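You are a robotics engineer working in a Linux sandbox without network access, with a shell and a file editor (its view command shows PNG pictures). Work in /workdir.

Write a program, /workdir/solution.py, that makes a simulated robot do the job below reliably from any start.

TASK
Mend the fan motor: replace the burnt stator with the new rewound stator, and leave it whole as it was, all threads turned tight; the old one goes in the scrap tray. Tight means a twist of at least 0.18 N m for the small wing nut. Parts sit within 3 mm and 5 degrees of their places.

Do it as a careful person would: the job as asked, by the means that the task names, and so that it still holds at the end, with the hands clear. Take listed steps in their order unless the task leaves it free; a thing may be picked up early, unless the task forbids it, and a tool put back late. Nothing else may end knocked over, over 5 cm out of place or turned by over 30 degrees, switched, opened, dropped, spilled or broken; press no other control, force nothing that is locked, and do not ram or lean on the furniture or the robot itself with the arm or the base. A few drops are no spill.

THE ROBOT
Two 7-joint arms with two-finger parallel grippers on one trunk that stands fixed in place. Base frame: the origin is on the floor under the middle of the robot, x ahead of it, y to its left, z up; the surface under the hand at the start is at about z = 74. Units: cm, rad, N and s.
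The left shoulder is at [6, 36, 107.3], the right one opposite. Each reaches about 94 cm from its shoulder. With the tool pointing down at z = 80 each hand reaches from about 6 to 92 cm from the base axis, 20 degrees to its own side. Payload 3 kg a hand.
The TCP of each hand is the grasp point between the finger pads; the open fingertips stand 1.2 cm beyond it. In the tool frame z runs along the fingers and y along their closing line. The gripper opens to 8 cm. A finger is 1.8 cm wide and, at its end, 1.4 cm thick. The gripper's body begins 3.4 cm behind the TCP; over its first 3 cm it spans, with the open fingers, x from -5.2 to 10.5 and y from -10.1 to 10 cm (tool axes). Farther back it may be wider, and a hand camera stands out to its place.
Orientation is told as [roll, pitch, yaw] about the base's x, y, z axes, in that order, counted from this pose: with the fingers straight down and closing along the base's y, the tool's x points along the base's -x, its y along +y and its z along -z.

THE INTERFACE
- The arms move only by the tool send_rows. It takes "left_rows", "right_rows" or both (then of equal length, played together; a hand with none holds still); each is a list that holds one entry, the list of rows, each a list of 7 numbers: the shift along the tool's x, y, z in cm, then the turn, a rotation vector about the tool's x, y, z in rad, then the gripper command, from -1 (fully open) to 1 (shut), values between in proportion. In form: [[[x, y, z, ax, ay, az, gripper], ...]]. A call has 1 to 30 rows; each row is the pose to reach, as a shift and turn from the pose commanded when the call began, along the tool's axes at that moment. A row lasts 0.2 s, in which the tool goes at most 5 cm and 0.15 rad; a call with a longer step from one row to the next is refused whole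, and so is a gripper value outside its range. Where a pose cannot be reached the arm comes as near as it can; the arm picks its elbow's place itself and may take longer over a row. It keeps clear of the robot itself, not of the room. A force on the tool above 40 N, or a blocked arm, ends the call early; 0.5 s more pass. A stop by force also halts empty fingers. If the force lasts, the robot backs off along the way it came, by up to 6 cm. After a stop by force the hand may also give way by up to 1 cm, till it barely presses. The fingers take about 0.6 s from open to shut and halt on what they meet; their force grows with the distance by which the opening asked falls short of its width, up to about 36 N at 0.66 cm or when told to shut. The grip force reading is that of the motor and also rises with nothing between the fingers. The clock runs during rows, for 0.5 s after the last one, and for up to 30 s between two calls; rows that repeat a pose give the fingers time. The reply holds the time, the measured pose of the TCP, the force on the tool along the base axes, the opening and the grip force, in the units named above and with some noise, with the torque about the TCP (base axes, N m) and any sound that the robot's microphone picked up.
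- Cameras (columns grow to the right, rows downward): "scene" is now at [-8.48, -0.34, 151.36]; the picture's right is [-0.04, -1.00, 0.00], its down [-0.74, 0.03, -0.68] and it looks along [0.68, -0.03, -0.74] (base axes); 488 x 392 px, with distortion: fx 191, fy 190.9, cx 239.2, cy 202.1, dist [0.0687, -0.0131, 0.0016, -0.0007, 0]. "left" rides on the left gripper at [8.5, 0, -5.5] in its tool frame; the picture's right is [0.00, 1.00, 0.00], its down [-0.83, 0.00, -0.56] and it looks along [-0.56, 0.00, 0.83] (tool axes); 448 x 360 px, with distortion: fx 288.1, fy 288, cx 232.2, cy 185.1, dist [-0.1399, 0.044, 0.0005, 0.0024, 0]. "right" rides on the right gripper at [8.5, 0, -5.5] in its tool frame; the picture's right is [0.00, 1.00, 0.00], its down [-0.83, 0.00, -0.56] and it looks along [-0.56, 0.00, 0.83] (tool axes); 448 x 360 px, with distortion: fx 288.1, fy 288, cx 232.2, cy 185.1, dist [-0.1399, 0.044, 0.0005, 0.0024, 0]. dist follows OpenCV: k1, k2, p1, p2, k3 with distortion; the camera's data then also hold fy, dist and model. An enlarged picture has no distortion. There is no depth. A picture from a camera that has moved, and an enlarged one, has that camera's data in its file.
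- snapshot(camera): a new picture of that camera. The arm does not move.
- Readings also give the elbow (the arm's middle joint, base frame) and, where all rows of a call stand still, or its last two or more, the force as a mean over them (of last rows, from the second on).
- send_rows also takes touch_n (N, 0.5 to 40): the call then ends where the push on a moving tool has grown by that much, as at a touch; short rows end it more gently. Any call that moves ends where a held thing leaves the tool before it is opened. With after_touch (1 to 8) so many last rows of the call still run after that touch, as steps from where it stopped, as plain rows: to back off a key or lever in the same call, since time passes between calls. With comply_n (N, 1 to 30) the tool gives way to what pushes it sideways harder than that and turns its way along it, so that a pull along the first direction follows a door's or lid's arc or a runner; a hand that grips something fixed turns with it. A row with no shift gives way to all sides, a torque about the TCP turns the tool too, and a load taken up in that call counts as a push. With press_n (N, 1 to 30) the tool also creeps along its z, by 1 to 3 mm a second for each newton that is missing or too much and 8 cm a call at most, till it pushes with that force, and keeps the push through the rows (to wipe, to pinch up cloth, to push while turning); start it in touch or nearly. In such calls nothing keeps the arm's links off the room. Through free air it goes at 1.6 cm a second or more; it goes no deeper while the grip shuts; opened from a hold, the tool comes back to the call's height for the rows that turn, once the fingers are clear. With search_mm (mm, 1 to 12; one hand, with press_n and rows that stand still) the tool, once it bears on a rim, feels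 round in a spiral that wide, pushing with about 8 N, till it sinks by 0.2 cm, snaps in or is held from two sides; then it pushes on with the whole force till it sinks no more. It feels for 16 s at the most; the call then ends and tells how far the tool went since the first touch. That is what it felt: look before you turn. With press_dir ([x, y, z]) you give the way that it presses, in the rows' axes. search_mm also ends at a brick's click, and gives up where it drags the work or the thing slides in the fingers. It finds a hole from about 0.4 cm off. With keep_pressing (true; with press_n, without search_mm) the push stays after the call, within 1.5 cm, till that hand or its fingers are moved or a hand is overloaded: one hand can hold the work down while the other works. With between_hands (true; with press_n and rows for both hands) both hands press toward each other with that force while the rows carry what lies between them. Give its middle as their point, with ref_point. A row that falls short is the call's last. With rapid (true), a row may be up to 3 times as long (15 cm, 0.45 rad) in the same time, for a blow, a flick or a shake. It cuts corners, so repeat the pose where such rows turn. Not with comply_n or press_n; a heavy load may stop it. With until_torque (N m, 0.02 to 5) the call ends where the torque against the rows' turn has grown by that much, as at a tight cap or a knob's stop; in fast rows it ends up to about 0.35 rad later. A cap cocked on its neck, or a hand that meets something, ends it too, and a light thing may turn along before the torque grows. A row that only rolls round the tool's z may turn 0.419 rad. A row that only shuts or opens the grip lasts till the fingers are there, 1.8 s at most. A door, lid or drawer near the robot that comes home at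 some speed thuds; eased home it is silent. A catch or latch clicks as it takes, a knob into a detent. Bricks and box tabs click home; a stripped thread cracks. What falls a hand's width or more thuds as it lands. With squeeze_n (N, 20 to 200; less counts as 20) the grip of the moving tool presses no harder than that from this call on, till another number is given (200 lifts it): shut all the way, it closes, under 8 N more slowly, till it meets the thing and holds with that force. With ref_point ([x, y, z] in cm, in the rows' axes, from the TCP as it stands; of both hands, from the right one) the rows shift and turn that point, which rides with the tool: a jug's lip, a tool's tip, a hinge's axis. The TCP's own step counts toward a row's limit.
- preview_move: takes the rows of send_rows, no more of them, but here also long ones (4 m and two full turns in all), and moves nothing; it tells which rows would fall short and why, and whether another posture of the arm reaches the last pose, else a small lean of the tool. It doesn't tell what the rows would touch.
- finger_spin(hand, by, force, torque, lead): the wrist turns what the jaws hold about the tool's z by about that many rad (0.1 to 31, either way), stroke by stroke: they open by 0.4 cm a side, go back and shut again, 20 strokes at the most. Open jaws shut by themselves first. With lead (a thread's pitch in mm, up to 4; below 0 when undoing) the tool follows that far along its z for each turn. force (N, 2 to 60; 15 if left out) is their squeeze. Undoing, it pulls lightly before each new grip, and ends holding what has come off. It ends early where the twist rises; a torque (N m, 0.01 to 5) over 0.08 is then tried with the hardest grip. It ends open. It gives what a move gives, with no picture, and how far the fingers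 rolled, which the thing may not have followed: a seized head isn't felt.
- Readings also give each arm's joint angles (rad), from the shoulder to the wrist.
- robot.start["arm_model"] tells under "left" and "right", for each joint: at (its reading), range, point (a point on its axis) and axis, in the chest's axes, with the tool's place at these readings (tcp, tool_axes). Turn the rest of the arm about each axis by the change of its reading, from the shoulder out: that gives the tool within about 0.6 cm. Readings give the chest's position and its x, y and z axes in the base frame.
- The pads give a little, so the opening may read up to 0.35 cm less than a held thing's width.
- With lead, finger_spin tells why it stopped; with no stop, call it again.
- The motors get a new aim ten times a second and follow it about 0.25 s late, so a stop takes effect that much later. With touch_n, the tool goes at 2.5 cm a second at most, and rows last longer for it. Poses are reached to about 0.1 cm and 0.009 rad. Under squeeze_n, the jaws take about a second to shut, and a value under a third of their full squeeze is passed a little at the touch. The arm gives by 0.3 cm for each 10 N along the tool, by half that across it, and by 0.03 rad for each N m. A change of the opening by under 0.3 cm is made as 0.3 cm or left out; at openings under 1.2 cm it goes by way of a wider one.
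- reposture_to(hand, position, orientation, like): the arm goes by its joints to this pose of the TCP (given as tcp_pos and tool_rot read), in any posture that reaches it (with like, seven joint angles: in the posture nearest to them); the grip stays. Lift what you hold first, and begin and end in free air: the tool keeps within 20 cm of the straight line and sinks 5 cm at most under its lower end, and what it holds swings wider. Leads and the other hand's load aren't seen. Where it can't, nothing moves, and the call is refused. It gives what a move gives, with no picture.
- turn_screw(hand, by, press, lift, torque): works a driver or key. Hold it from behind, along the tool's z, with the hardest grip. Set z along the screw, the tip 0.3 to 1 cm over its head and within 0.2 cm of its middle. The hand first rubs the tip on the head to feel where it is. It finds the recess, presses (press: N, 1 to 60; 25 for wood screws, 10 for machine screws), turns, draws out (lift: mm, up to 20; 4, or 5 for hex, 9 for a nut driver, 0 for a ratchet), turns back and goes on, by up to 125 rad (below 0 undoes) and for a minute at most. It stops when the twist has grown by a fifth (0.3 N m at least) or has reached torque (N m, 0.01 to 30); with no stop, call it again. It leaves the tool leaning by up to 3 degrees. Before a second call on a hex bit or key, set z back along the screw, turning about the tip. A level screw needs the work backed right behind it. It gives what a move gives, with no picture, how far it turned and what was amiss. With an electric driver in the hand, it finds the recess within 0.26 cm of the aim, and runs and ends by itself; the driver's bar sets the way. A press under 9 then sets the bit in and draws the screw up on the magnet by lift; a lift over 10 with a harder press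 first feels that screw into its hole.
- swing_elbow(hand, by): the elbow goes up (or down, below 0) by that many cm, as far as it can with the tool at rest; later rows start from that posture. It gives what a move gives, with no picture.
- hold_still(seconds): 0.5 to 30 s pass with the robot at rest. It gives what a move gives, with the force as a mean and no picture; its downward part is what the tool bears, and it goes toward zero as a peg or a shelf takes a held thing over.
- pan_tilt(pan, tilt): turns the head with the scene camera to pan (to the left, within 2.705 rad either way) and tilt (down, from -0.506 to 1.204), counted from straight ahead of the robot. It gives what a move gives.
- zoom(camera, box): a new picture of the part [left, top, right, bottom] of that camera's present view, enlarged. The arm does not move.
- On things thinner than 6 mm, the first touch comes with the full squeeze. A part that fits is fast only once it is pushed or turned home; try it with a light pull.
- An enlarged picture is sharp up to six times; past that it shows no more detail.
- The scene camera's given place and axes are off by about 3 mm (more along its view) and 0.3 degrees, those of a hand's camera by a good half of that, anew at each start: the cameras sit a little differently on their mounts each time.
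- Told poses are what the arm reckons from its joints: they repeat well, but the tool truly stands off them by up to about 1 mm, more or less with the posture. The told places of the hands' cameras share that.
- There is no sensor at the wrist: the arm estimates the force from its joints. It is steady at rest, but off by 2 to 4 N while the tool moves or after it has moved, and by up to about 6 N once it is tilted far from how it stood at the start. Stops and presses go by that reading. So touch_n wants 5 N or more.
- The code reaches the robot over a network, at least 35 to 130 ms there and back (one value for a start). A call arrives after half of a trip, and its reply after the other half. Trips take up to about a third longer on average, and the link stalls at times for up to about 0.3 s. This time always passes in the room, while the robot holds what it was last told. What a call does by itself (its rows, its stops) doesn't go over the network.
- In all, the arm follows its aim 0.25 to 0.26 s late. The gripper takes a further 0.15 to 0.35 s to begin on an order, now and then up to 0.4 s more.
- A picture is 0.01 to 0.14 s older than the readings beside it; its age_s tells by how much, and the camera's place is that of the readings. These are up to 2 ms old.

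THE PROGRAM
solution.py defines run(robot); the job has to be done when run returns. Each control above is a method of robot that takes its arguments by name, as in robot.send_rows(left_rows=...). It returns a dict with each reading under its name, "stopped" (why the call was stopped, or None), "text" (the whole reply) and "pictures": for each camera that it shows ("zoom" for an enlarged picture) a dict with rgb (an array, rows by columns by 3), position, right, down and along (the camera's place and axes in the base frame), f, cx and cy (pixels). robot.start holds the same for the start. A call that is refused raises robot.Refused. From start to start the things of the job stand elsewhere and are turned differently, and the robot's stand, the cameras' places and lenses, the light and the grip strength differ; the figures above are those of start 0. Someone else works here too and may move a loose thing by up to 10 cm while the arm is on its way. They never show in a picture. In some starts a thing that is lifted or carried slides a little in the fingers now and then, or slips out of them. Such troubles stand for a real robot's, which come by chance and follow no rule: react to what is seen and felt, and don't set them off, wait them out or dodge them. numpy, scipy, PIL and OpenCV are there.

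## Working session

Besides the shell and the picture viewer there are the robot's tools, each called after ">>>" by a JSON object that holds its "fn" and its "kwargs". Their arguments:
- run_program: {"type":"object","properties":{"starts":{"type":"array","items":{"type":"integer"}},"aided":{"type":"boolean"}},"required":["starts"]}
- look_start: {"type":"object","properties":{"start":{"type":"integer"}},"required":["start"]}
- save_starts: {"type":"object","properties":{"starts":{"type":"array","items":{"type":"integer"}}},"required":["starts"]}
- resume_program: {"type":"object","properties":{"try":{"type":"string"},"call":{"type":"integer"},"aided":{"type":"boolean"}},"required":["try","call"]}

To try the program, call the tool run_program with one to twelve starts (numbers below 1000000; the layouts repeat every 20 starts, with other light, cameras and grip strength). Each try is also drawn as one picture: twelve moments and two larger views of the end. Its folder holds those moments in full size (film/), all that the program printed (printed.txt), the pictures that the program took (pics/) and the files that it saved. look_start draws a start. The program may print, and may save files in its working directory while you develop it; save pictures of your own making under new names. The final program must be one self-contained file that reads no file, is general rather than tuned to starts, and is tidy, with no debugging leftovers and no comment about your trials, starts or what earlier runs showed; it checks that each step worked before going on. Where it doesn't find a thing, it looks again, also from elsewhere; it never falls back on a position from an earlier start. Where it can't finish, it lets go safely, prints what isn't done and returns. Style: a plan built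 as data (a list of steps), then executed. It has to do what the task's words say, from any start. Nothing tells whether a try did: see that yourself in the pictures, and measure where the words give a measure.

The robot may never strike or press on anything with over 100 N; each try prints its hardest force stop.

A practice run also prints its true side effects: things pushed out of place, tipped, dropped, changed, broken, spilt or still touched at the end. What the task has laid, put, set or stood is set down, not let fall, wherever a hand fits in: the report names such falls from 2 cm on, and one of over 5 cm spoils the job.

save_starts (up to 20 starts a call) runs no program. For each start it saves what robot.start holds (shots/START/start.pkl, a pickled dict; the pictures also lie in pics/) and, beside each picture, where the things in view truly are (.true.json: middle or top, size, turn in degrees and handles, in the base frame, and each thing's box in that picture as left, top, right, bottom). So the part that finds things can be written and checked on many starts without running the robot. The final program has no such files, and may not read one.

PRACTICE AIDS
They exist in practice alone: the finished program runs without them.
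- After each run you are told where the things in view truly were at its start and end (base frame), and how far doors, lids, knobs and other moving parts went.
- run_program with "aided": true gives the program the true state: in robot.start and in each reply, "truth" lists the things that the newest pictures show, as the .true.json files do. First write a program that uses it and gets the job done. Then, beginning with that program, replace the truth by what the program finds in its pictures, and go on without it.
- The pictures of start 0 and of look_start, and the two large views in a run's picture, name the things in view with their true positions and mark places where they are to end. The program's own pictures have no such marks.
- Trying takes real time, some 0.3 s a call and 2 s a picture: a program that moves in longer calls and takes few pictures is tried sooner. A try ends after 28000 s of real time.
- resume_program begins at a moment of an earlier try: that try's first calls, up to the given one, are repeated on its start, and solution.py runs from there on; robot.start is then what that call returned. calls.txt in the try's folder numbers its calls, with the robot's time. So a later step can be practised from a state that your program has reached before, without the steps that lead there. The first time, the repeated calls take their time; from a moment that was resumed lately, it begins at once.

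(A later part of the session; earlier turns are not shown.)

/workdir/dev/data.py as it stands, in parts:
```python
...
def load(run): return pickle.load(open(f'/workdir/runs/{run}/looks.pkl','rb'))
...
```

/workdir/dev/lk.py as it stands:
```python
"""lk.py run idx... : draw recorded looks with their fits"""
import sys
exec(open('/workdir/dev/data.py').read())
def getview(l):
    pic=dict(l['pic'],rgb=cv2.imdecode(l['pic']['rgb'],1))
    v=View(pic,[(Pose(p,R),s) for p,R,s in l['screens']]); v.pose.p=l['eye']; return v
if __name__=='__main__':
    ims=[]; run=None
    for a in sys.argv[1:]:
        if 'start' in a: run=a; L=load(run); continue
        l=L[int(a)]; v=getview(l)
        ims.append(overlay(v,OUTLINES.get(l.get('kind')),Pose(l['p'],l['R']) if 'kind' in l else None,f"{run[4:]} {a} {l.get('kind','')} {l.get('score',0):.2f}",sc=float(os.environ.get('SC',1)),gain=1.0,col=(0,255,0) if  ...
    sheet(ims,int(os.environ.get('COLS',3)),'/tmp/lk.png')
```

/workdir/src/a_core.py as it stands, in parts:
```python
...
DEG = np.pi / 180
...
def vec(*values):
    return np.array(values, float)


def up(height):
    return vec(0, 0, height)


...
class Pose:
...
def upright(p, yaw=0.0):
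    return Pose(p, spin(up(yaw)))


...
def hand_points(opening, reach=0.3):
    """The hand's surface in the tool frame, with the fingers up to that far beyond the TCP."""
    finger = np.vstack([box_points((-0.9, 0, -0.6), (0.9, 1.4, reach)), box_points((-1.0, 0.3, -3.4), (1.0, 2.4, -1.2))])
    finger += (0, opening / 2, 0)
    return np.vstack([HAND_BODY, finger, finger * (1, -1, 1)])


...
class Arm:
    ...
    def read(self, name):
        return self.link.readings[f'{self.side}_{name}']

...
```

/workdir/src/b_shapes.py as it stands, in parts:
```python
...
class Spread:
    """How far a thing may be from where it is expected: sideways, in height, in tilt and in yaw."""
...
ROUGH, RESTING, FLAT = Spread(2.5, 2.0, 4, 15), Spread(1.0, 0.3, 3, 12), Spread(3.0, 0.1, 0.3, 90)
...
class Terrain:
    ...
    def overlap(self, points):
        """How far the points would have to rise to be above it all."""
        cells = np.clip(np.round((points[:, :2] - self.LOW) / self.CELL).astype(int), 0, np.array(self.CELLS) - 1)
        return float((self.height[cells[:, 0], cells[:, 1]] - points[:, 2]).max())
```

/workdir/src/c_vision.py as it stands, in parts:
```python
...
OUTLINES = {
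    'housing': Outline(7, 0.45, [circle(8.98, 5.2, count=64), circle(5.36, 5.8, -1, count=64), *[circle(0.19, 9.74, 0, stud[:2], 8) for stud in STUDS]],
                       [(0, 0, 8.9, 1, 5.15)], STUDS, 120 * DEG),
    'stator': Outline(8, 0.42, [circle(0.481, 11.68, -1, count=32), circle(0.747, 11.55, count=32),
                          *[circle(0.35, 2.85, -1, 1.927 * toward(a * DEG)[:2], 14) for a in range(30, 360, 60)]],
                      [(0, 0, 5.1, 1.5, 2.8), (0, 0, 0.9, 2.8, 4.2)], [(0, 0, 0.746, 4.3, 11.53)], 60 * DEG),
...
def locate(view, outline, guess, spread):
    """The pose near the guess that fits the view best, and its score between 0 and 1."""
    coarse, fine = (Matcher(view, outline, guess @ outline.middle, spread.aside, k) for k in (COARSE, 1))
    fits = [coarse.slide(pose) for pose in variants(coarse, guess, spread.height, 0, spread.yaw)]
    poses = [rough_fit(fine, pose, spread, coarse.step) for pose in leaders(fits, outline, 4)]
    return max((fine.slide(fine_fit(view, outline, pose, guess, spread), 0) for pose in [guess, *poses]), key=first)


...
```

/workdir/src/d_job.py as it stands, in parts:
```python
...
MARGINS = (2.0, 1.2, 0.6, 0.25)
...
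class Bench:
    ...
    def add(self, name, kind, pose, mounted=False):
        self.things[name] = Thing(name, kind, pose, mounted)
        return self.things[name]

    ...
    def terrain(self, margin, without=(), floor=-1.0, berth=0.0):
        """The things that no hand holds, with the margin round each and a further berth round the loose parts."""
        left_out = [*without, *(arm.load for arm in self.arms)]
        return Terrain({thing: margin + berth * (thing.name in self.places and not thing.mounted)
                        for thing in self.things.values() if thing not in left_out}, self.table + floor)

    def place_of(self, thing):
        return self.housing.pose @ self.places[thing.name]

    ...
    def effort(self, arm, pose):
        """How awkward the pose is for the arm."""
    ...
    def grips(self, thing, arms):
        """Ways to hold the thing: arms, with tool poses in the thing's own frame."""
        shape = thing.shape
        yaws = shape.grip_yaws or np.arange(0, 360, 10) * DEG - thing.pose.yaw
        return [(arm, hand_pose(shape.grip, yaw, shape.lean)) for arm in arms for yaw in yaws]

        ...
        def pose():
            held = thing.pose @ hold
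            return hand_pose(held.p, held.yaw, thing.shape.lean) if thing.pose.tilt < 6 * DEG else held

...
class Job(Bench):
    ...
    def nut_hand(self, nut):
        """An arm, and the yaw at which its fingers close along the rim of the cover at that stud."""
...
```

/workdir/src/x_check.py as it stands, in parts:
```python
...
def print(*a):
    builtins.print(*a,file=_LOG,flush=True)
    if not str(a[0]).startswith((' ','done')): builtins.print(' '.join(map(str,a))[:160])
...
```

View /tmp/lk.png

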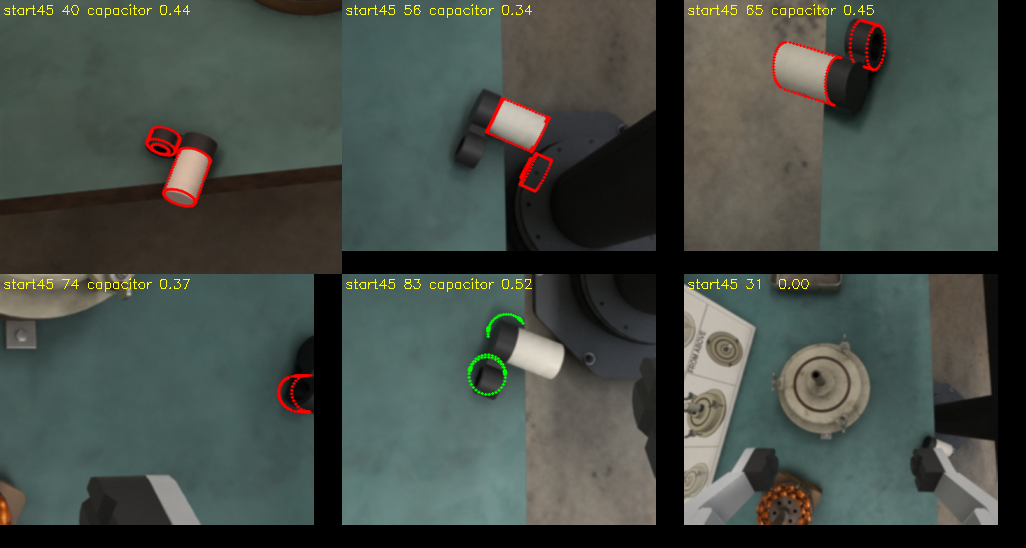

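```bash
cd /workdir && for s in 50 51; do echo == $s; grep -v PREVIEW runs/035_start$s/log.txt | grep -B4 -A14 'slipped' | grep -v 'NONE' | sed -e 's/  */ /g' -e 's/measure //' | cut -c1-150; done
```

```text
== 50
 #48 254.2 l nut ok 0.58 p=[71.56 10.08 84.6 ] yaw 58 tilt 1.0 d=[ 0.1 -0.1 -0.06] 0.3s w=3.31 ERR [ 0.06 -0.02 -0. ] yaw -1.0 truetilt 0
 choose first nut left yaw -31 -> [-13. 7.5 73.97] yaw -31 0.1s
 SOUND 259.0 []
 259.0 l [] p=[50.51 17.54 86.04] yaw=-31.2 F=[ 0.3 -1.4 -0.9] w=0.0 stopped in row 13 (left hand): the held thing left the tool; the commanded pose i
unscrew first nut: the first nut slipped in the fingers
 #50 269.3 l spot nut ok 0.61 p=[51.15 17.34 73.97] yaw 58 tilt 1.9 d=[-0.05 0.34 0. ] 2.5s w=7.95 ERR [-0.05 -0.06 -0.03] yaw -0.2 truetilt 0
 choose first nut left yaw -32 -> [-13. 7.5 73.97] yaw -32 0.1s
 #51 281.3 l nut ok 0.61 p=[51.14 17.37 74.05] yaw 58 tilt 0.2 d=[-0.01 0.03 0.08] 0.3s w=4.55 ERR [-0.06 -0.03 0.05] yaw -0.1 truetilt 0
 #52 283.5 l nut ok 0.58 p=[51.16 17.37 74.04] yaw 58 tilt 0.5 d=[ 0.02 -0. -0.01] 0.2s w=4.55 ERR [-0.04 -0.03 0.04] yaw 0.2 truetilt 0
 #53 292.7 l nut ok 0.64 p=[51.24 17.41 77.03] yaw 58 tilt 0.5 d=[ 0.09 0.07 -0.04] 0.3s w=3.28 ERR [0.04 0.01 0.03] yaw -0.2 truetilt 0
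 choose first nut left yaw -32 -> [-13. 7.5 73.97] yaw -32 0.1s
 #54 294.2 l nut ok 0.58 p=[50.52 17.51 75.44] yaw 58 tilt 0.4 d=[-0.02 0.01 0.01] 0.2s w=3.28 ERR [0.02 0.01 0.04] yaw 0.3 truetilt 0
 297.3 l [('touch_n', 6)] p=[50.52 17.43 76.15] yaw=-32.5 F=[ 0.8 -1. 0.7] w=3.28 stopped in row 7 (left hand): the force on the tool changed by as mu
 #55 299.7 l nut ok 0.64 p=[50.52 17.43 74.02] yaw 58 tilt 0.2 d=[-0.02 -0. 0. ] 0.2s w=4.58 ERR [0.02 0.03 0.02] yaw 0.6 truetilt 0
done: 10 unscrew first nut t=299.7 calls=206
 #56 303.3 l cover ok 0.73 p=[63.5 9.98 79.19] yaw 1 tilt 0.2 d=[-0.02 0.01 0.02] 0.1s w=4.58 ERR [-0.06 -0.01 -0.01] yaw -0.0 truetilt 0
 #57 303.3 l nut ok 0.64 p=[59.45 16.9 82.57] yaw 23 tilt 0.1 d=[0.07 0.06 0.07] 0.2s w=4.58 ERR [-0.05 -0. 0.07] yaw -1.5 truetilt 0
 #58 326.7 l cover ok 0.67 p=[63.47 9.97 79.23] yaw 1 tilt 0.1 d=[-0.03 -0.01 0.06] 0.1s w=4.58 ERR [ 0.01 -0.02 0.02] yaw -0.2 truetilt 0
 #59 326.7 l nut ok 0.67 p=[59.33 16.78 83.11] yaw 178 tilt 0.1 d=[-0.04 -0.06 0.04] 0.2s w=4.58 ERR [ 0.03 -0.02 0.01] yaw 0.2 truetilt 0
== 51
 choose second nut left yaw -92 -> [-4.28 6.76 83.11] yaw -113 0.0s
 #132 724.8 l nut ok 0.63 p=[48.41 25. 74. ] yaw 178 tilt 0.4 d=[-0. -0.01 0. ] 0.2s w=4.54 ERR [ 0.01 0. -0. ] yaw 0.3 truetilt 0
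 #133 726.7 l nut ok 0.62 p=[48.43 25. 74.01] yaw 178 tilt 0.6 d=[ 0.02 -0. 0.01] 0.2s w=4.54 ERR [ 0.03 -0. 0.01] yaw 0.1 truetilt 0
 735.9 l [] p=[48.43 25.02 79.06] yaw=-91.6 F=[-1.4 -0.4 1.4] w=2.18 stopped in row 2 (left hand): the held thing left the tool; the commanded pose is
screw on second nut: the second nut slipped in the fingers
screw on second nut: the second nut slipped in the fingers
 #135 749.5 l spot nut ok 0.67 p=[48.51 25. 74.01] yaw 178 tilt 1.5 d=[ 0.11 -0. -0. ] 2.5s w=7.95 ERR [ 0.01 -0. 0.01] yaw 0.5 truetilt 0
 choose second nut left yaw -92 -> [-4.28 6.76 83.11] yaw -113 0.0s
 #136 764.0 l nut ok 0.63 p=[48.45 25.05 74.02] yaw 178 tilt 0.5 d=[-0.06 0.05 0.02] 0.3s w=4.54 ERR [-0.05 0.05 0.02] yaw 0.4 truetilt 0
 #137 766.0 l nut ok 0.66 p=[48.49 25.02 74.02] yaw 178 tilt 0.6 d=[ 0.05 -0.03 -0.01] 0.2s w=4.54 ERR [-0.01 0.02 0.02] yaw 0.2 truetilt 0
 #138 775.1 l nut ok 0.57 p=[48.47 25. 76.99] yaw 178 tilt 0.1 d=[-0.03 -0.04 -0.01] 0.3s w=3.3 ERR [ 0.07 -0.1 -0.01] yaw -0.1 truetilt 0
 #139 779.0 l cover ok 0.78 p=[63.27 4.88 79.2 ] yaw 2 tilt 0.2 d=[-0.16 -0.19 -0.01] 0.1s w=3.3 ERR [ 0.01 -0.1 -0. ] yaw 0.1 truetilt 0
 #140 780.3 l stud ok 0.71 p=[59.08 11.67 82.52] yaw 2 tilt 0.1 d=[0.05 0.02 0. ] 0.0s w=3.3
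 #141 782.1 l nut ok 0.57 p=[59.06 11.61 84.28] yaw 158 tilt 0.9 d=[-0.03 -0.06 -0.07] 0.3s w=3.3 ERR [-0.04 -0.09 -0.04] yaw 0.1 truetilt 0
 #142 786.5 l nut ok 0.59 p=[59.08 11.74 84.26] yaw 156 tilt 1.1 d=[0.01 0.01 0.01] 0.2s w=3.3 ERR [-0.02 -0.16 -0.04] yaw -0.7 truetilt 0
 #143 790.9 l nut ok 0.57 p=[59.06 11.76 84.36] yaw 157 tilt 1.1 d=[-0. -0. -0.] 0.2s w=3.3 ERR [-0.04 -0.14 -0.04] yaw -0.7 truetilt 0
 792.6 l [('touch_n', 7)] p=[59.13 11.84 85.78] yaw=-112.0 F=[-1.5 0.4 1.1] w=3.3 stopped in row 4 (left hand): the force on the tool changed by as mu
 796.1 l [('press_n', 10)] p=[59.07 11.73 85.11] yaw=-112.1 F=[-1.6 -2.2 3.3] w=3.3 stopped in row 3 (left hand): it sank and bears again, or is held 
 #144 796.1 l nut ok 0.54 p=[59.03 11.61 83.06] yaw 158 tilt 0.8 d=[-0.01 -0.02 -0.01] 0.2s w=3.3 ERR [-0.07 -0.09 -0.04] yaw -0.4 truetilt 0
 #145 799.7 l nut ok 0.67 p=[59.04 11.64 83.06] yaw 158 tilt 0.3 d=[0. 0.03 0. ] 0.2s w=4.62 ERR [-0.06 -0.06 -0.04] yaw 0.2 truetilt 0
```

```bash
cd /workdir && for s in 41 42; do echo == $s; grep -v PREVIEW runs/035_start$s/log.txt | awk '/done: 17/{q=1} q; /done: 18/{exit}' | sed -e 's/  */ /g' -e 's/measure //' | cut -c1-150 | head -40; done; cat dev/data.py | head -30
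```

```text
== 41
done: 17 push on bearing t=693.5 calls=501
 choose thrust ring left yaw 120 -> [ 0. 0. 82.32] yaw 90 0.1s
 #153 703.7 l housing ok 0.73 p=[48.46 9.95 74.09] yaw 1 tilt 0.2 d=[-0.04 -0.04 0.06] 0.3s w=3.98 ERR [-0.04 0.05 0.09] yaw -0.5 truetilt 0
 #154 703.7 l stator ok 0.45 p=[48.44 9.95 77.18] yaw -28 tilt 0.4 d=[-0.01 0.03 -0. ] 0.2s w=3.98 ERR [-0.04 0.02 0.21] yaw 0.0 truetilt 0
 choose thrust ring left yaw 120 -> [ 0. 0. 82.32] yaw 90 0.1s
 #155 708.3 l ring ok 0.87 p=[31.63 9.88 74. ] yaw 32 tilt 0.4 d=[-0.01 0. 0. ] 0.1s w=4.78 ERR [-0.07 -0.02 0.03] yaw 0.0 truetilt 0
 #156 710.9 l ring NONE 0.18 p=[30.27 9.54 74.04] yaw 32 tilt 0.0 d=[-1.36 -0.34 0.04] 0.1s w=4.78
fit thrust ring: the thrust ring is no longer under the hand
 choose thrust ring left yaw 120 -> [ 0. 0. 82.32] yaw 90 0.1s
 #157 717.5 l housing ok 0.81 p=[48.46 9.95 74.17] yaw 2 tilt 0.1 d=[0. 0.01 0.15] 0.3s w=6.28 ERR [-0.04 0.05 0.17] yaw -0.3 truetilt 0
 #158 717.5 l stator ok 0.48 p=[48.42 9.94 77.21] yaw -28 tilt 0.4 d=[-0.03 -0.02 0.02] 0.2s w=6.28 ERR [-0.07 0.01 0.23] yaw 0.0 truetilt 0
 choose thrust ring left yaw 120 -> [ 0. 0. 82.32] yaw 90 0.1s
 #159 722.2 l ring NONE 0.02 p=[31.64 8.97 74.01] yaw 32 tilt 0.0 d=[ 0.01 -0.91 0.01] 0.1s w=4.78
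 #161 725.6 l spot ring ok 0.86 p=[28.25 19.3 74. ] yaw 0 tilt 1.4 d=[ 0.25 -0.1 -0.02] 0.1s w=7.98 ERR [-0.05 0.2 0.03] yaw 0.0 truetilt 0
 choose thrust ring left yaw 80 -> [ 0. 0. 82.32] yaw 97 0.1s
 #162 729.3 l ring ok 0.86 p=[28.29 19.14 73.97] yaw -0 tilt 0.4 d=[ 0.05 -0.16 -0.03] 0.1s w=4.78 ERR [-0.01 0.04 -0. ] yaw 0.0 truetilt 0
 #163 731.9 l ring ok 0.87 p=[28.28 19.14 73.97] yaw -0 tilt 0.4 d=[-0.01 0. -0. ] 0.1s w=4.78 ERR [-0.02 0.04 -0. ] yaw 0.0 truetilt 0
 #164 740.3 l ring ok 0.82 p=[28.3 19.13 76.91] yaw -0 tilt 1.7 d=[ 0.07 -0.02 -0.02] 0.1s w=2.84 ERR [ 0. -0.07 -0.07] yaw 0.0 truetilt 0
 #165 747.7 l ring ok 0.70 p=[48.47 9.89 89.26] yaw 17 tilt 1.8 d=[ 0. -0. 0.01] 0.1s w=2.84 ERR [ 0.07 -0.01 -0.01] yaw 0.0 truetilt 0
 752.9 l [('touch_n', 7)] p=[48.48 9.82 83.86] yaw=97.0 F=[-2.1 0.4 -0.3] w=2.84 stopped in row 21 (left hand): the force on the tool changed by as mu
 #166 755.5 l ring ok 0.76 p=[48.42 9.87 82.27] yaw 17 tilt 0.4 d=[-0.06 0.04 -0.01] 0.1s w=4.84 ERR [ 0.02 0.07 -0.05] yaw 0.0 truetilt 0
done: 18 fit thrust ring t=755.5 calls=552
== 42
done: 17 push on bearing t=633.8 calls=458
 choose thrust ring left yaw 90 -> [ 0. 0. 82.29] yaw 90 0.1s
 #131 635.0 l housing ok 0.82 p=[53.43 5.01 74.15] yaw 2 tilt 0.1 d=[0.01 0.06 0.17] 0.3s w=5.26 ERR [0.03 0.01 0.15] yaw -0.2 truetilt 0
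 #132 635.0 l stator ok 0.48 p=[53.39 5.07 77.13] yaw -13 tilt 1.8 d=[-0.05 0.02 0.03] 0.2s w=5.26 ERR [ 0.03 -0.1 0.15] yaw 0.0 truetilt 0
 choose thrust ring left yaw 90 -> [ 0. 0. 82.29] yaw 90 0.1s
 #133 640.5 l ring ok 0.87 p=[36.47 40.03 73.98] yaw 1 tilt 0.2 d=[0.01 0.01 0.01] 0.1s w=4.82 ERR [-0.03 0.03 0.01] yaw 0.0 truetilt 0
 #134 643.0 l ring NONE 0.07 p=[36.24 39.63 74. ] yaw 1 tilt 0.1 d=[-0.23 -0.4 0.02] 0.1s w=4.82
fit thrust ring: the thrust ring is no longer under the hand
 choose thrust ring left yaw 90 -> [ 0. 0. 82.29] yaw 90 0.1s
 #135 650.4 l housing ok 0.82 p=[53.41 4.98 74.15] yaw 2 tilt 0.3 d=[-0.02 -0.03 0.16] 0.3s w=6.34 ERR [ 0.01 -0.02 0.15] yaw -0.3 truetilt 0
 #136 650.4 l stator ok 0.53 p=[53.36 5.06 77.17] yaw -13 tilt 1.8 d=[-0.01 0.02 0.04] 0.2s w=6.34 ERR [ 0. -0.12 0.2 ] yaw 0.0 truetilt 0
 choose thrust ring left yaw 90 -> [ 0. 0. 82.29] yaw 90 0.1s
 #137 656.0 l ring NONE 0.02 p=[35.57 39.81 73.99] yaw 1 tilt 0.1 d=[-0.9 -0.22 0.01] 0.1s w=4.82
 #139 659.1 l spot ring NONE 0.03 p=[43.99 35.92 73.96] yaw -0 tilt 6.7 d=[-0.41 0.92 -0.02] 0.1s w=7.99
 #140 659.1 l spot ring ok 0.86 p=[37.31 49.89 73.99] yaw 0 tilt 0.5 d=[0.1 0.09 0.01] 0.1s w=7.99 ERR [-0.09 -0.11 0.02] yaw 0.0 truetilt 0
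 choose thrust ring left yaw 90 -> [ 0. 0. 82.29] yaw 92 0.1s
 #141 662.6 l ring ok 0.86 p=[37.33 49.95 73.96] yaw 0 tilt 0.0 d=[ 0.03 0.07 -0.03] 0.1s w=4.79 ERR [-0.07 -0.05 -0.02] yaw 0.0 truetilt 0
 #142 665.0 l ring ok 0.86 p=[37.36 49.95 73.98] yaw 0 tilt 0.1 d=[0.03 0. 0.02] 0.1s w=4.79 ERR [-0.04 -0.05 0. ] yaw 0.0 truetilt 0
 #143 673.4 l ring ok 0.83 p=[37.23 49.93 76.98] yaw 0 tilt 1.4 d=[-0.09 -0. -0.04] 0.1s w=2.88 ERR [-0.07 0.03 -0.04] yaw 0.0 truetilt 0
 #144 683.5 l ring ok 0.75 p=[53.44 4.72 89.11] yaw 2 tilt 1.7 d=[-0. -0. -0.01] 0.1s w=2.88 ERR [-0.06 0.02 -0.06] yaw 0.0 truetilt 1
 685.0 l [('touch_n', 7)] p=[53.51 4.63 90.24] yaw=91.4 F=[ 1.6 1.5 -1.4] w=2.88 stopped in row 4 (left hand): the force on the tool changed by as muc
 702.4 l [('press_n', 10)] p=[53.4 4.79 89.81] yaw=91.2 F=[-0.6 -1.6 5.1] w=2.88 
 #145 702.4 l ring ok 0.72 p=[53.4 4.86 88.09] yaw 1 tilt 4.2 d=[-0.01 0.02 -0.03] 0.1s w=2.88 ERR [-0. -0.14 -0.19] yaw 0.0 truetilt 34
 703.5 l [('touch_n', 7)] p=[53.43 4.81 89.81] yaw=91.3 F=[ 0.6 -0.9 -0.4] w=2.88 stopped in row 2 (left hand): the force on the tool changed by as mu
 720.6 l [('press_n', 12)] p=[53.64 4.44 89.79] yaw=90.4 F=[-0.4 2.2 4.6] w=2.88 
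 #146 720.6 l ring ok 0.72 p=[53.63 4.53 87.9 ] yaw 0 tilt 1.9 d=[-0. 0.03 -0.17] 0.1s w=2.88 ERR [-0.07 -0.07 -0.35] yaw 0.0 truetilt 37
 721.8 l [('touch_n', 7)] p=[53.63 4.43 89.81] yaw=91.0 F=[ 0.4 2.3 -1.5] w=2.88 stopped in row 2 (left hand): the force on the tool changed by as muc
 730.7 l [('press_n', 16)] p=[53.21 4.42 89.74] yaw=92.8 F=[ 1.6 0.6 -1. ] w=2.88 stopped in row 3 (left hand): it sank and bears again, or is held fr
 #147 730.7 l ring ok 0.71 p=[53.25 4.35 87.9 ] yaw 2 tilt 12.2 d=[ 0.03 -0.15 0.05] 0.1s w=2.88 ERR [ 0.03 -0.18 -0.36] yaw 0.0 truetilt 40
 731.9 l [('touch_n', 7)] p=[53.24 4.41 89.73] yaw=92.7 F=[ 1.6 0.9 -0.8] w=2.88 stopped in row 3 (left hand): the force on the tool changed by as muc
fit thrust ring: the thrust ring does not go home
 choose thrust ring left yaw 93 -> [-17. 35. 73.99] yaw 93 0.1s
 #148 740.4 l ring ok 0.67 p=[36.47 39.93 75.59] yaw 2 tilt 1.9 d=[ 0.01 -0.05 0.11] 0.1s w=2.88 ERR [-0.03 -0.17 -0.26] yaw 0.0 truetilt 52
 742.5 l [('touch_n', 6)] p=[36.48 39.76 76.52] yaw=92.5 F=[ 1.7 1.4 -1.4] w=2.88 stopped in row 3 (left hand): the force on the tool changed by as mu
 743.8 l [('touch_n', 9)] p=[36.48 39.76 76.46] yaw=92.5 F=[ 1.3 2. -1.4] w=2.88 stopped in row 3 (left hand): the force on the tool changed by as muc
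 745.2 l [('touch_n', 12)] p=[36.5 39.76 76.37] yaw=92.4 F=[ 1.4 0.5 -2.1] w=2.88 stopped in row 4 (left hand): the force on the tool changed by as mu
 #149 747.7 l ring ok 0.86 p=[36.93 40.63 74.52] yaw 2 tilt 0.6 d=[ 0.48 0.62 -0.14] 0.1s w=4.79 ERR [-0.07 -0.27 0.55] yaw 0.0 truetilt 0 BAD
 choose thrust ring left yaw 90 -> [ 0. 0. 82.29] yaw 90 0.1s
 #150 754.6 l housing ok 0.80 p=[53.38 5.01 74.13] yaw 2 tilt 0.0 d=[-0.03 0.03 0.14] 0.3s w=6.3 ERR [-0.02 0.01 0.13] yaw -0.1 truetilt 0
 #151 754.6 l stator ok 0.53 p=[53.37 5.09 77.25] yaw -13 tilt 2.0 d=[0.04 0. 0.08] 0.2s w=6.3 ERR [ 0.01 -0.11 0.27] yaw 0.0 truetilt 0
"""recorded looks with true poses"""
import sys,pickle,numpy as np,cv2,os
sys.path.insert(0,'/workdir')
_src=''.join(open(f'/workdir/src/{n}.py').read() for n in ('a_core','b_shapes','c_vision') if os.path.exists(f'/workdir/src/{n}.py'))
exec(compile(_src,'src','exec'))
NAMES={'housing':'motor housing','capacitor':'clip-on capacitor','cover':'top cover','thrust ring':'thrust ring','bearing':'upper bearing','burnt stator':'burnt stator','rewound stator':'rewound stator','tray':'scrap tray','block':'stator rest block','leaflet':'motor leaflet'}
RUNS=[f'028_start{s}' for s in (20,21,22,23,24,25,26,27,29,31,32,33)]+['026_start8','026_start10']
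def load(run): return pickle.load(open(f'/workdir/runs/{run}/looks.pkl','rb'))
def true_pose(truth,name,kind,near):
    c=[t for t in truth if t['name']==NAMES.get(name,'small wing nut')]
    if not c: return None,None
    t=min(c,key=lambda t:norm(vec(*t['centre'])-near.p))
    p=vec(*t['centre']); yaw=(t['yaw']+90)*DEG
    h={'housing':6.0,'stator':5.85,'bearing':.55,'ring':.35,'cover':2.5,'capacitor':2.6,'nut':.9,'tray':1.5,'block':1.3,'leaflet':13.3}[kind]
    p[2]=(p[2]+np.mean(t['foot_top_z']))/2-h
    if kind=='cover': p-=0.93*toward(yaw)
    if kind=='capacitor': yaw-=np.pi/2; p-=1.72*toward(yaw)
    if kind=='nut': yaw=wrap(yaw-np.pi/2,near.yaw,np.pi)
    if kind=='leaflet': p-=9.65*toward(yaw)
    return upright(p,yaw),t
def truth_of(l,name=None):
    name=name or l['name']; k,p,R,m=l['things'][name]
    return true_pose(l['truth'],name,k,Pose(p,R))
def proj(pic,P):
    Q=P-pic['position']; z=Q@pic['along']
    return np.stack([pic['cx']+pic['f']*(Q@pic['right'])/z,pic['cy']+pic['f']*(Q@pic['down'])/z],-1)
def rect(pic,O,U,V,ur,vr,size=480,step=0.5,gain=1.0):
    """the picture laid on the plane O+u*U+v*V, with a grid"""
    k=size/(ur[1]-ur[0]); u=np.arange(size)/k+ur[0]; v=vr[1]-np.arange(int((vr[1]-vr[0])*k))/k
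    uv=proj(pic,O+u[None,:,None]*U+v[:,None,None]*V).astype(np.float32)
```

```bash
cd /workdir && SC=0.75 COLS=3 python dev/lk.py 035_start42 136 144 145 146 151 148; grep -v PREVIEW runs/035_start42/log.txt | awk '/#151/{q=1} q; /done: 18/{exit}' | sed -e 's/  */ /g' -e 's/measure //' | cut -c1-150 | head -40; grep 'measure stator' runs/035_start42/log.txt | tail -9 | sed -e 's/  */ /g' -e 's/measure //' | cut -c1-150
```

```text
 #151 754.6 l stator ok 0.53 p=[53.37 5.09 77.25] yaw -13 tilt 2.0 d=[0.04 0. 0.08] 0.2s w=6.3 ERR [ 0.01 -0.11 0.27] yaw 0.0 truetilt 0
 choose thrust ring left yaw 90 -> [ 0. 0. 82.29] yaw 90 0.1s
 #152 760.1 l ring ok 0.87 p=[36.93 40.84 74.06] yaw 2 tilt 0.6 d=[ 0. 0.2 -0.46] 0.1s w=4.79 ERR [-0.07 -0.06 0.08] yaw 0.0 truetilt 0
 #153 762.7 l ring ok 0.87 p=[36.93 40.89 73.97] yaw 2 tilt 0.1 d=[ 0. 0.05 -0.09] 0.1s w=4.79 ERR [-0.07 -0.01 -0. ] yaw 0.0 truetilt 0
 #154 771.1 l ring ok 0.83 p=[36.96 40.84 76.96] yaw 2 tilt 1.3 d=[-0.02 -0.03 -0.04] 0.1s w=2.88 ERR [-0.04 0.04 -0.07] yaw 0.0 truetilt 0
 #155 781.1 l ring ok 0.75 p=[53.43 4.62 89.17] yaw 2 tilt 0.9 d=[-0. 0. 0.] 0.1s w=2.88 ERR [ 0.03 0.02 -0.06] yaw 0.0 truetilt 0
 #156 785.0 l ring ok 0.75 p=[53.41 4.7 89.15] yaw 2 tilt 1.4 d=[ 0. 0. -0.01] 0.1s w=2.88 ERR [-0.09 -0. -0.07] yaw 0.0 truetilt 0
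 786.4 l [('touch_n', 7)] p=[53.44 4.75 90.15] yaw=89.9 F=[ 1.4 0.3 -2.1] w=2.88 stopped in row 4 (left hand): the force on the tool changed by as muc
 801.8 l [('press_n', 10)] p=[53.36 5.07 83.79] yaw=89.9 F=[0.9 0.3 0.4] w=2.88 stopped in row 3 (left hand): it sank and bears again, or is held from
 #157 801.8 l ring ok 0.64 p=[53.36 5.01 82.24] yaw 2 tilt 4.6 d=[0. 0.01 0.02] 0.1s w=2.88 ERR [-0.04 0.01 -0.11] yaw 0.0 truetilt 1
 #158 805.5 l ring ok 0.73 p=[53.38 4.98 82.34] yaw 2 tilt 0.8 d=[ 0.01 -0. 0.12] 0.1s w=4.79 ERR [-0.02 -0.02 0.01] yaw 0.0 truetilt 0
done: 18 fit thrust ring t=805.5 calls=569
 #112 570.0 l stator ok 0.73 p=[53.38 4.92 81.23] yaw -13 tilt 0.3 d=[-0.01 0. 0. ] 0.3s w=1.48 ERR [-0.01 -0. -0.02] yaw 0.0 truetilt 0
 #113 574.1 l stator ok 0.72 p=[53.39 5.01 81.28] yaw -13 tilt 0.2 d=[ 0.01 -0.02 -0. ] 0.3s w=1.48 ERR [ 0. 0. -0.07] yaw 0.0 truetilt 0
 #114 578.3 l stator ok 0.72 p=[53.41 5.01 81.35] yaw -13 tilt 0.4 d=[-0.01 0.01 -0. ] 0.3s w=1.48 ERR [-0.06 -0.01 -0. ] yaw 0.0 truetilt 1
 #115 584.9 l stator ok 0.80 p=[53.47 4.96 77.02] yaw -13 tilt 0.2 d=[-0.01 -0.02 0.04] 0.3s w=4.0 ERR [-0.05 -0.03 0.04] yaw 0.0 truetilt 0
 #117 593.0 l stator ok 0.73 p=[53.43 4.99 77.1 ] yaw -13 tilt 0.1 d=[-0.02 0.04 0.09] 0.3s w=4.0 ERR [-0.07 -0.02 0.13] yaw 0.0 truetilt 0
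 #132 635.0 l stator ok 0.48 p=[53.39 5.07 77.13] yaw -13 tilt 1.8 d=[-0.05 0.02 0.03] 0.2s w=5.26 ERR [ 0.03 -0.1 0.15] yaw 0.0 truetilt 0
 #136 650.4 l stator ok 0.53 p=[53.36 5.06 77.17] yaw -13 tilt 1.8 d=[-0.01 0.02 0.04] 0.2s w=6.34 ERR [ 0. -0.12 0.2 ] yaw 0.0 truetilt 0
 #151 754.6 l stator ok 0.53 p=[53.37 5.09 77.25] yaw -13 tilt 2.0 d=[0.04 0. 0.08] 0.2s w=6.3 ERR [ 0.01 -0.11 0.27] yaw 0.0 truetilt 0
 #160 806.7 l stator ok 0.62 p=[53.37 5.01 77.19] yaw -13 tilt 0.1 d=[-0.01 -0.09 -0.06] 0.2s w=4.79 ERR [-0.03 0. 0.21] yaw 0.0 truetilt 0
```

View /tmp/lk.png

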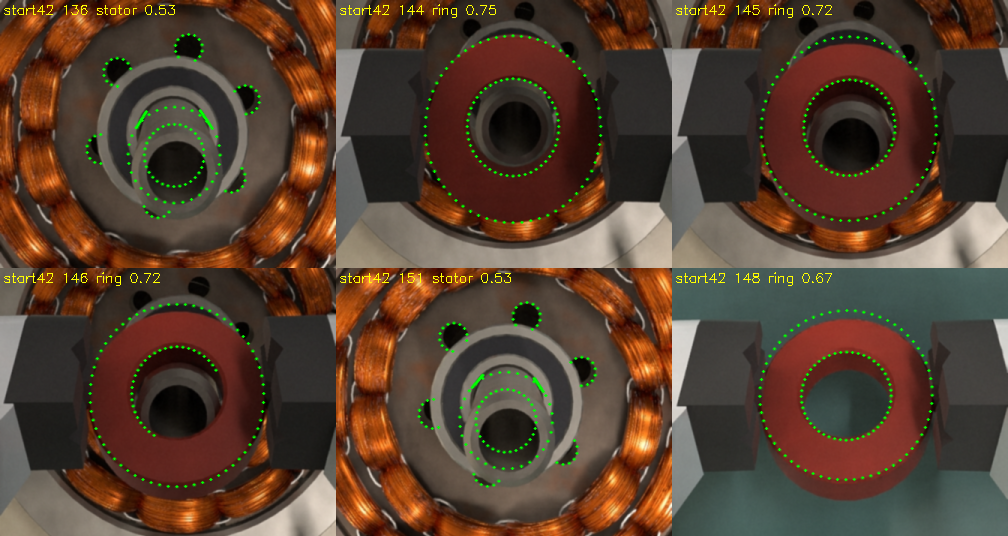

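```bash
cd /workdir && for r in runs/035_start*; do awk -v r=${r: -2} '/^done/{n=$2; sub(/ t=.*/,""); if(c) printf "%s:%s x%d; ", r, $0, c; c=0} /press_n/{c++}' $r/log.txt | sed 's/done: //g'; echo; done; cat > /tmp/sh.py <<'EOF'
import sys,glob
sys.argv=['x']; exec(open('/workdir/dev/lk.py').read().split("if __name__")[0])
O=OUTLINES['shaft']
for run in sorted(glob.glob('/workdir/runs/035_*')):
    run=run.split('/')[-1]; L=load(run); out=[]
    for k,l in enumerate(L):
        if l.get('kind')=='stator' and l['tag']=='measure' and L[k-1].get('kind')=='housing' and l['clock']==L[k-1]['clock'] or l.get('kind')=='stator' and L[k-1].get('kind')=='cover' and abs(l['clock']-L[k-1]['clock'])<.5:
            v=getview(l); v.screens=(); t=[t for t in l['truth'] if t['name']=='rewound stator'][0]
            m=L[k-1]['p']; g=upright((m[0],m[1],77.0))
            s,p=locate(v,O,g,Spread(0.8,0.3,0.5,0))
            a=Pose(l['p'],l['R'])@up(11.7); b=p@up(11.7); c=vec(*t['centre'])
            out.append(f"{k}: {l['score']:.2f}/{s:.2f} old {(a-c)[:2].round(2)} new {(b-c)[:2].round(2)} z{b[2]:.1f} t{t['tilt']}")
    print(run[4:],' | '.join(out))
EOF
python /tmp/sh.py | sed -e 's/  */ /g' -e 's/\[ /[/g'
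```

```text
40:21 screw on first nut x1; 

42:18 fit thrust ring x4; 
43:22 screw on third nut x1; 
44:19 fit cover x1; 


47:19 fit cover x1; 


50:21 screw on first nut x1; 
51:19 fit cover x1; 51:20 screw on second nut x1; 
start40 109: 0.76/0.74 old [-0.03 0.25] new [-0.03 0.24] z88.8 t0 | 123: 0.45/0.66 old [-0. -0.04] new [-0. -0.03] z88.8 t0 | 130: 0.66/0.76 old [-0. 0.18] new [-0. 0.17] z88.8 t0
start41 140: 0.79/0.78 old [-0.02 0.05] new [-0.02 0.04] z88.9 t0 | 154: 0.45/0.63 old [-0.02 -0.01] new [-0.02 -0. ] z88.8 t0 | 158: 0.48/0.60 old [-0.05 -0.03] new [-0.05 -0.02] z88.8 t0 | 168: 0.61/0.73 old [-0.06 -0. ] new [-0.06 0. ] z88.8 t0
start42 117: 0.73/0.71 old [-0.07 -0.02] new [-0.07 -0.02] z88.8 t0 | 132: 0.48/0.65 old [0.06 -0.28] new [0.01 -0.01] z88.7 t0 | 136: 0.53/0.66 old [0.04 -0.3 ] new [-0.01 -0.03] z88.8 t0 | 151: 0.53/0.63 old [0.05 -0.31] new [-0. 0.01] z88.8 t0 | 160: 0.62/0.77 old [-0.03 -0. ] new [-0.03 0.01] z88.8 t0
start43 115: 0.70/0.75 old [-0.04 0.11] new [-0.04 0.11] z88.9 t0 | 129: 0.55/0.63 old [-0. 0.01] new [0. 0.02] z88.8 t0 | 137: 0.71/0.79 old [0.06 0.05] new [0.06 0.05] z88.8 t0
start44 141: 0.81/0.79 old [-0.06 -0.05] new [-0.06 -0.04] z88.8 t0 | 156: 0.47/0.61 old [-0.04 -0.05] new [-0.04 -0.05] z88.8 t0 | 163: 0.66/0.79 old [0.01 -0.05] new [0.01 -0.06] z88.8 t0
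start45 
start46 111: 0.78/0.81 old [-0.04 0.01] new [-0.04 0.01] z88.8 t0 | 126: 0.62/0.72 old [0.01 0.01] new [0.01 0. ] z88.8 t0 | 135: 0.70/0.78 old [0.02 -0.02] new [0.02 -0.02] z88.8 t0
start47 112: 0.75/0.77 old [0.06 -0.07] new [0.06 -0.07] z88.8 t0 | 127: 0.57/0.61 old [0.02 -0.05] new [0.02 -0.06] z88.7 t0 | 136: 0.64/0.72 old [0.02 0. ] new [0.02 0.01] z88.8 t0
start48 
start49 99: 0.80/0.77 old [-0.05 0.02] new [-0.05 0.02] z88.8 t0 | 113: 0.53/0.67 old [-0.04 0.02] new [-0.04 0.03] z88.8 t0 | 120: 0.67/0.79 old [0.02 0.01] new [0.02 -0. ] z88.8 t0
start50 119: 0.73/0.75 old [-0.06 0.01] new [-0.06 0.02] z88.8 t0 | 134: 0.52/0.64 old [-0.05 0.04] new [-0.05 0.05] z88.8 t0 | 141: 0.63/0.74 old [-0.09 -0.03] new [-0.09 -0.02] z88.8 t0
start51 103: 0.81/0.81 old [-0.02 -0.07] new [-0.02 -0.07] z88.8 t0 | 117: 0.53/0.67 old [-0.02 -0.09] new [-0.02 -0.07] z88.8 t0 | 125: 0.69/0.80 old [0.04 -0.02] new [0.04 -0.03] z88.8 t0
```

```bash
cd /workdir && cat > dev/offline.py <<'EOF'
"""offline Job from a saved state: job=make(run,step)"""
import pickle,sys,os
exec(compile(''.join(open(f'/workdir/src/{n}.py').read() for n in ('a_core','b_shapes','c_vision','d_job')),'src','exec'))
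np.set_printoptions(precision=2,suppress=True,linewidth=200)
class FakeRobot:
    start=pickle.load(open('/workdir/shots/0/start.pkl','rb'))
    class Refused(Exception): pass
def make(run,step):
    S=pickle.load(open(f'/workdir/runs/{run}/states.pkl','rb'))[step]
    job=Job(FakeRobot()); job.places={n:Pose(*v) for n,v in S['places'].items()}
    for n,(k,p,R,m) in S['things'].items(): job.add(n,k,Pose(p,R),m).spread=RESTING
    job.turns,job.table,job.room=S['turns'],S['table'],S['room']
    job.reaches=lambda arm,poses: True
    return job
EOF
python - <<'EOF'
exec(open('/workdir/dev/offline.py').read())
job=make('035_start46',21)
print({n:(t.pose.p.round(1).tolist(),round(t.pose.yaw/DEG)) for n,t in job.things.items()})
nut=job.things['first nut']; arm,middle=job.nut_hand(nut); print(arm.side,middle/DEG)
hand=hand_points(4.6)
for a,hold in job.grips(nut,[arm]):
    s=nut.pose@hold
    print('src',s.yaw/DEG,job.effort(a,s),[round(job.terrain(m,[nut]).overlap(s@hand),2) for m in MARGINS])
    for turn in (-145,35):
        t=upright(job.place_of(nut).p+up(0.6),middle+turn*DEG)@hold
        print('   dst',t.yaw/DEG,job.effort(a,t),[round(job.terrain(m,[nut]).overlap(t@hand),2) for m in MARGINS])
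EOF
grep choose runs/035_start46/log.txt | head -8
```

```text
{'leaflet': ([70.7, 0.3, 74.0], 6), 'cover': ([53.5, 0.4, 79.2], 1), 'housing': ([53.5, 0.4, 74.0], 1), 'burnt stator': ([58.6, -31.9, 74.4], 0), 'bearing': ([53.6, 0.3, 81.1], 1), 'thrust ring': ([53.5, 0.4, 82.3], 1), 'capacitor': ([40.2, 13.3, 74.0], -58), 'first nut': ([38.5, 2.6, 74.0], 62), 'second nut': ([49.4, 7.2, 82.5], 11), 'third nut': ([40.4, -10.0, 74.0], 119), 'tray': ([58.6, -31.9, 74.0], 0), 'rewound stator': ([53.5, 0.4, 77.2], -14), 'lump 0': ([60.8, 30.2, 74.0], 0), 'lump 1': ([79.2, -57.4, 74.0], 0), 'lump 2': ([79.2, 58.2, 74.0], 0), 'lump 3': ([83.6, -57.8, 74.0], 0), 'lump 4': ([83.2, 58.6, 74.0], 0), 'lump 5': ([56.0, 32.2, 74.0], 0), 'lump 6': ([55.6, 28.2, 74.0], 0), 'lump 7': ([64.0, 34.2, 74.0], 0), 'lump 8': ([64.8, 27.0, 74.0], 0), 'lump 9': ([86.8, 59.4, 74.0], 0)}
left 0.9970240022214395
src 152.2323278171063 inf [1.93, 1.93, 1.93, 1.93]
   dst -54.0029759977786 2.226119319538306 [0.36, -2.11, -2.11, -2.11]
   dst 125.99702400222144 inf [0.36, -2.11, -2.11, -2.11]
src -27.767672182893698 1.5520654889176286 [-0.2, -0.2, -0.2, -0.2]
   dst 125.99702400222144 inf [0.36, -2.11, -2.11, -2.11]
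   dst -54.00297599777855 2.226119319538306 [0.36, -2.11, -2.11, -2.11]
   choose capacitor left yaw -120 -> [-13.    12.5   74.01] yaw -60 0.1s
   choose capacitor left yaw -120 -> [-13.    12.5   74.01] yaw -60 0.1s
   choose capacitor left yaw -120 -> [-13.    12.5   74.01] yaw -60 0.1s
   choose third nut right yaw 29 -> [-13.   -10.    74.01] yaw 29 0.1s
   choose first nut left yaw -29 -> [-15.     2.5   74.01] yaw -29 0.1s
   choose second nut left yaw -88 -> [-17.    25.    74.01] yaw -58 0.1s
   choose cover right yaw -90 -> [-13.   -22.5   74.01] yaw -90 0.2s
   choose cover right yaw -90 -> [-13.   -22.5   74.01] yaw -90 0.1s
```

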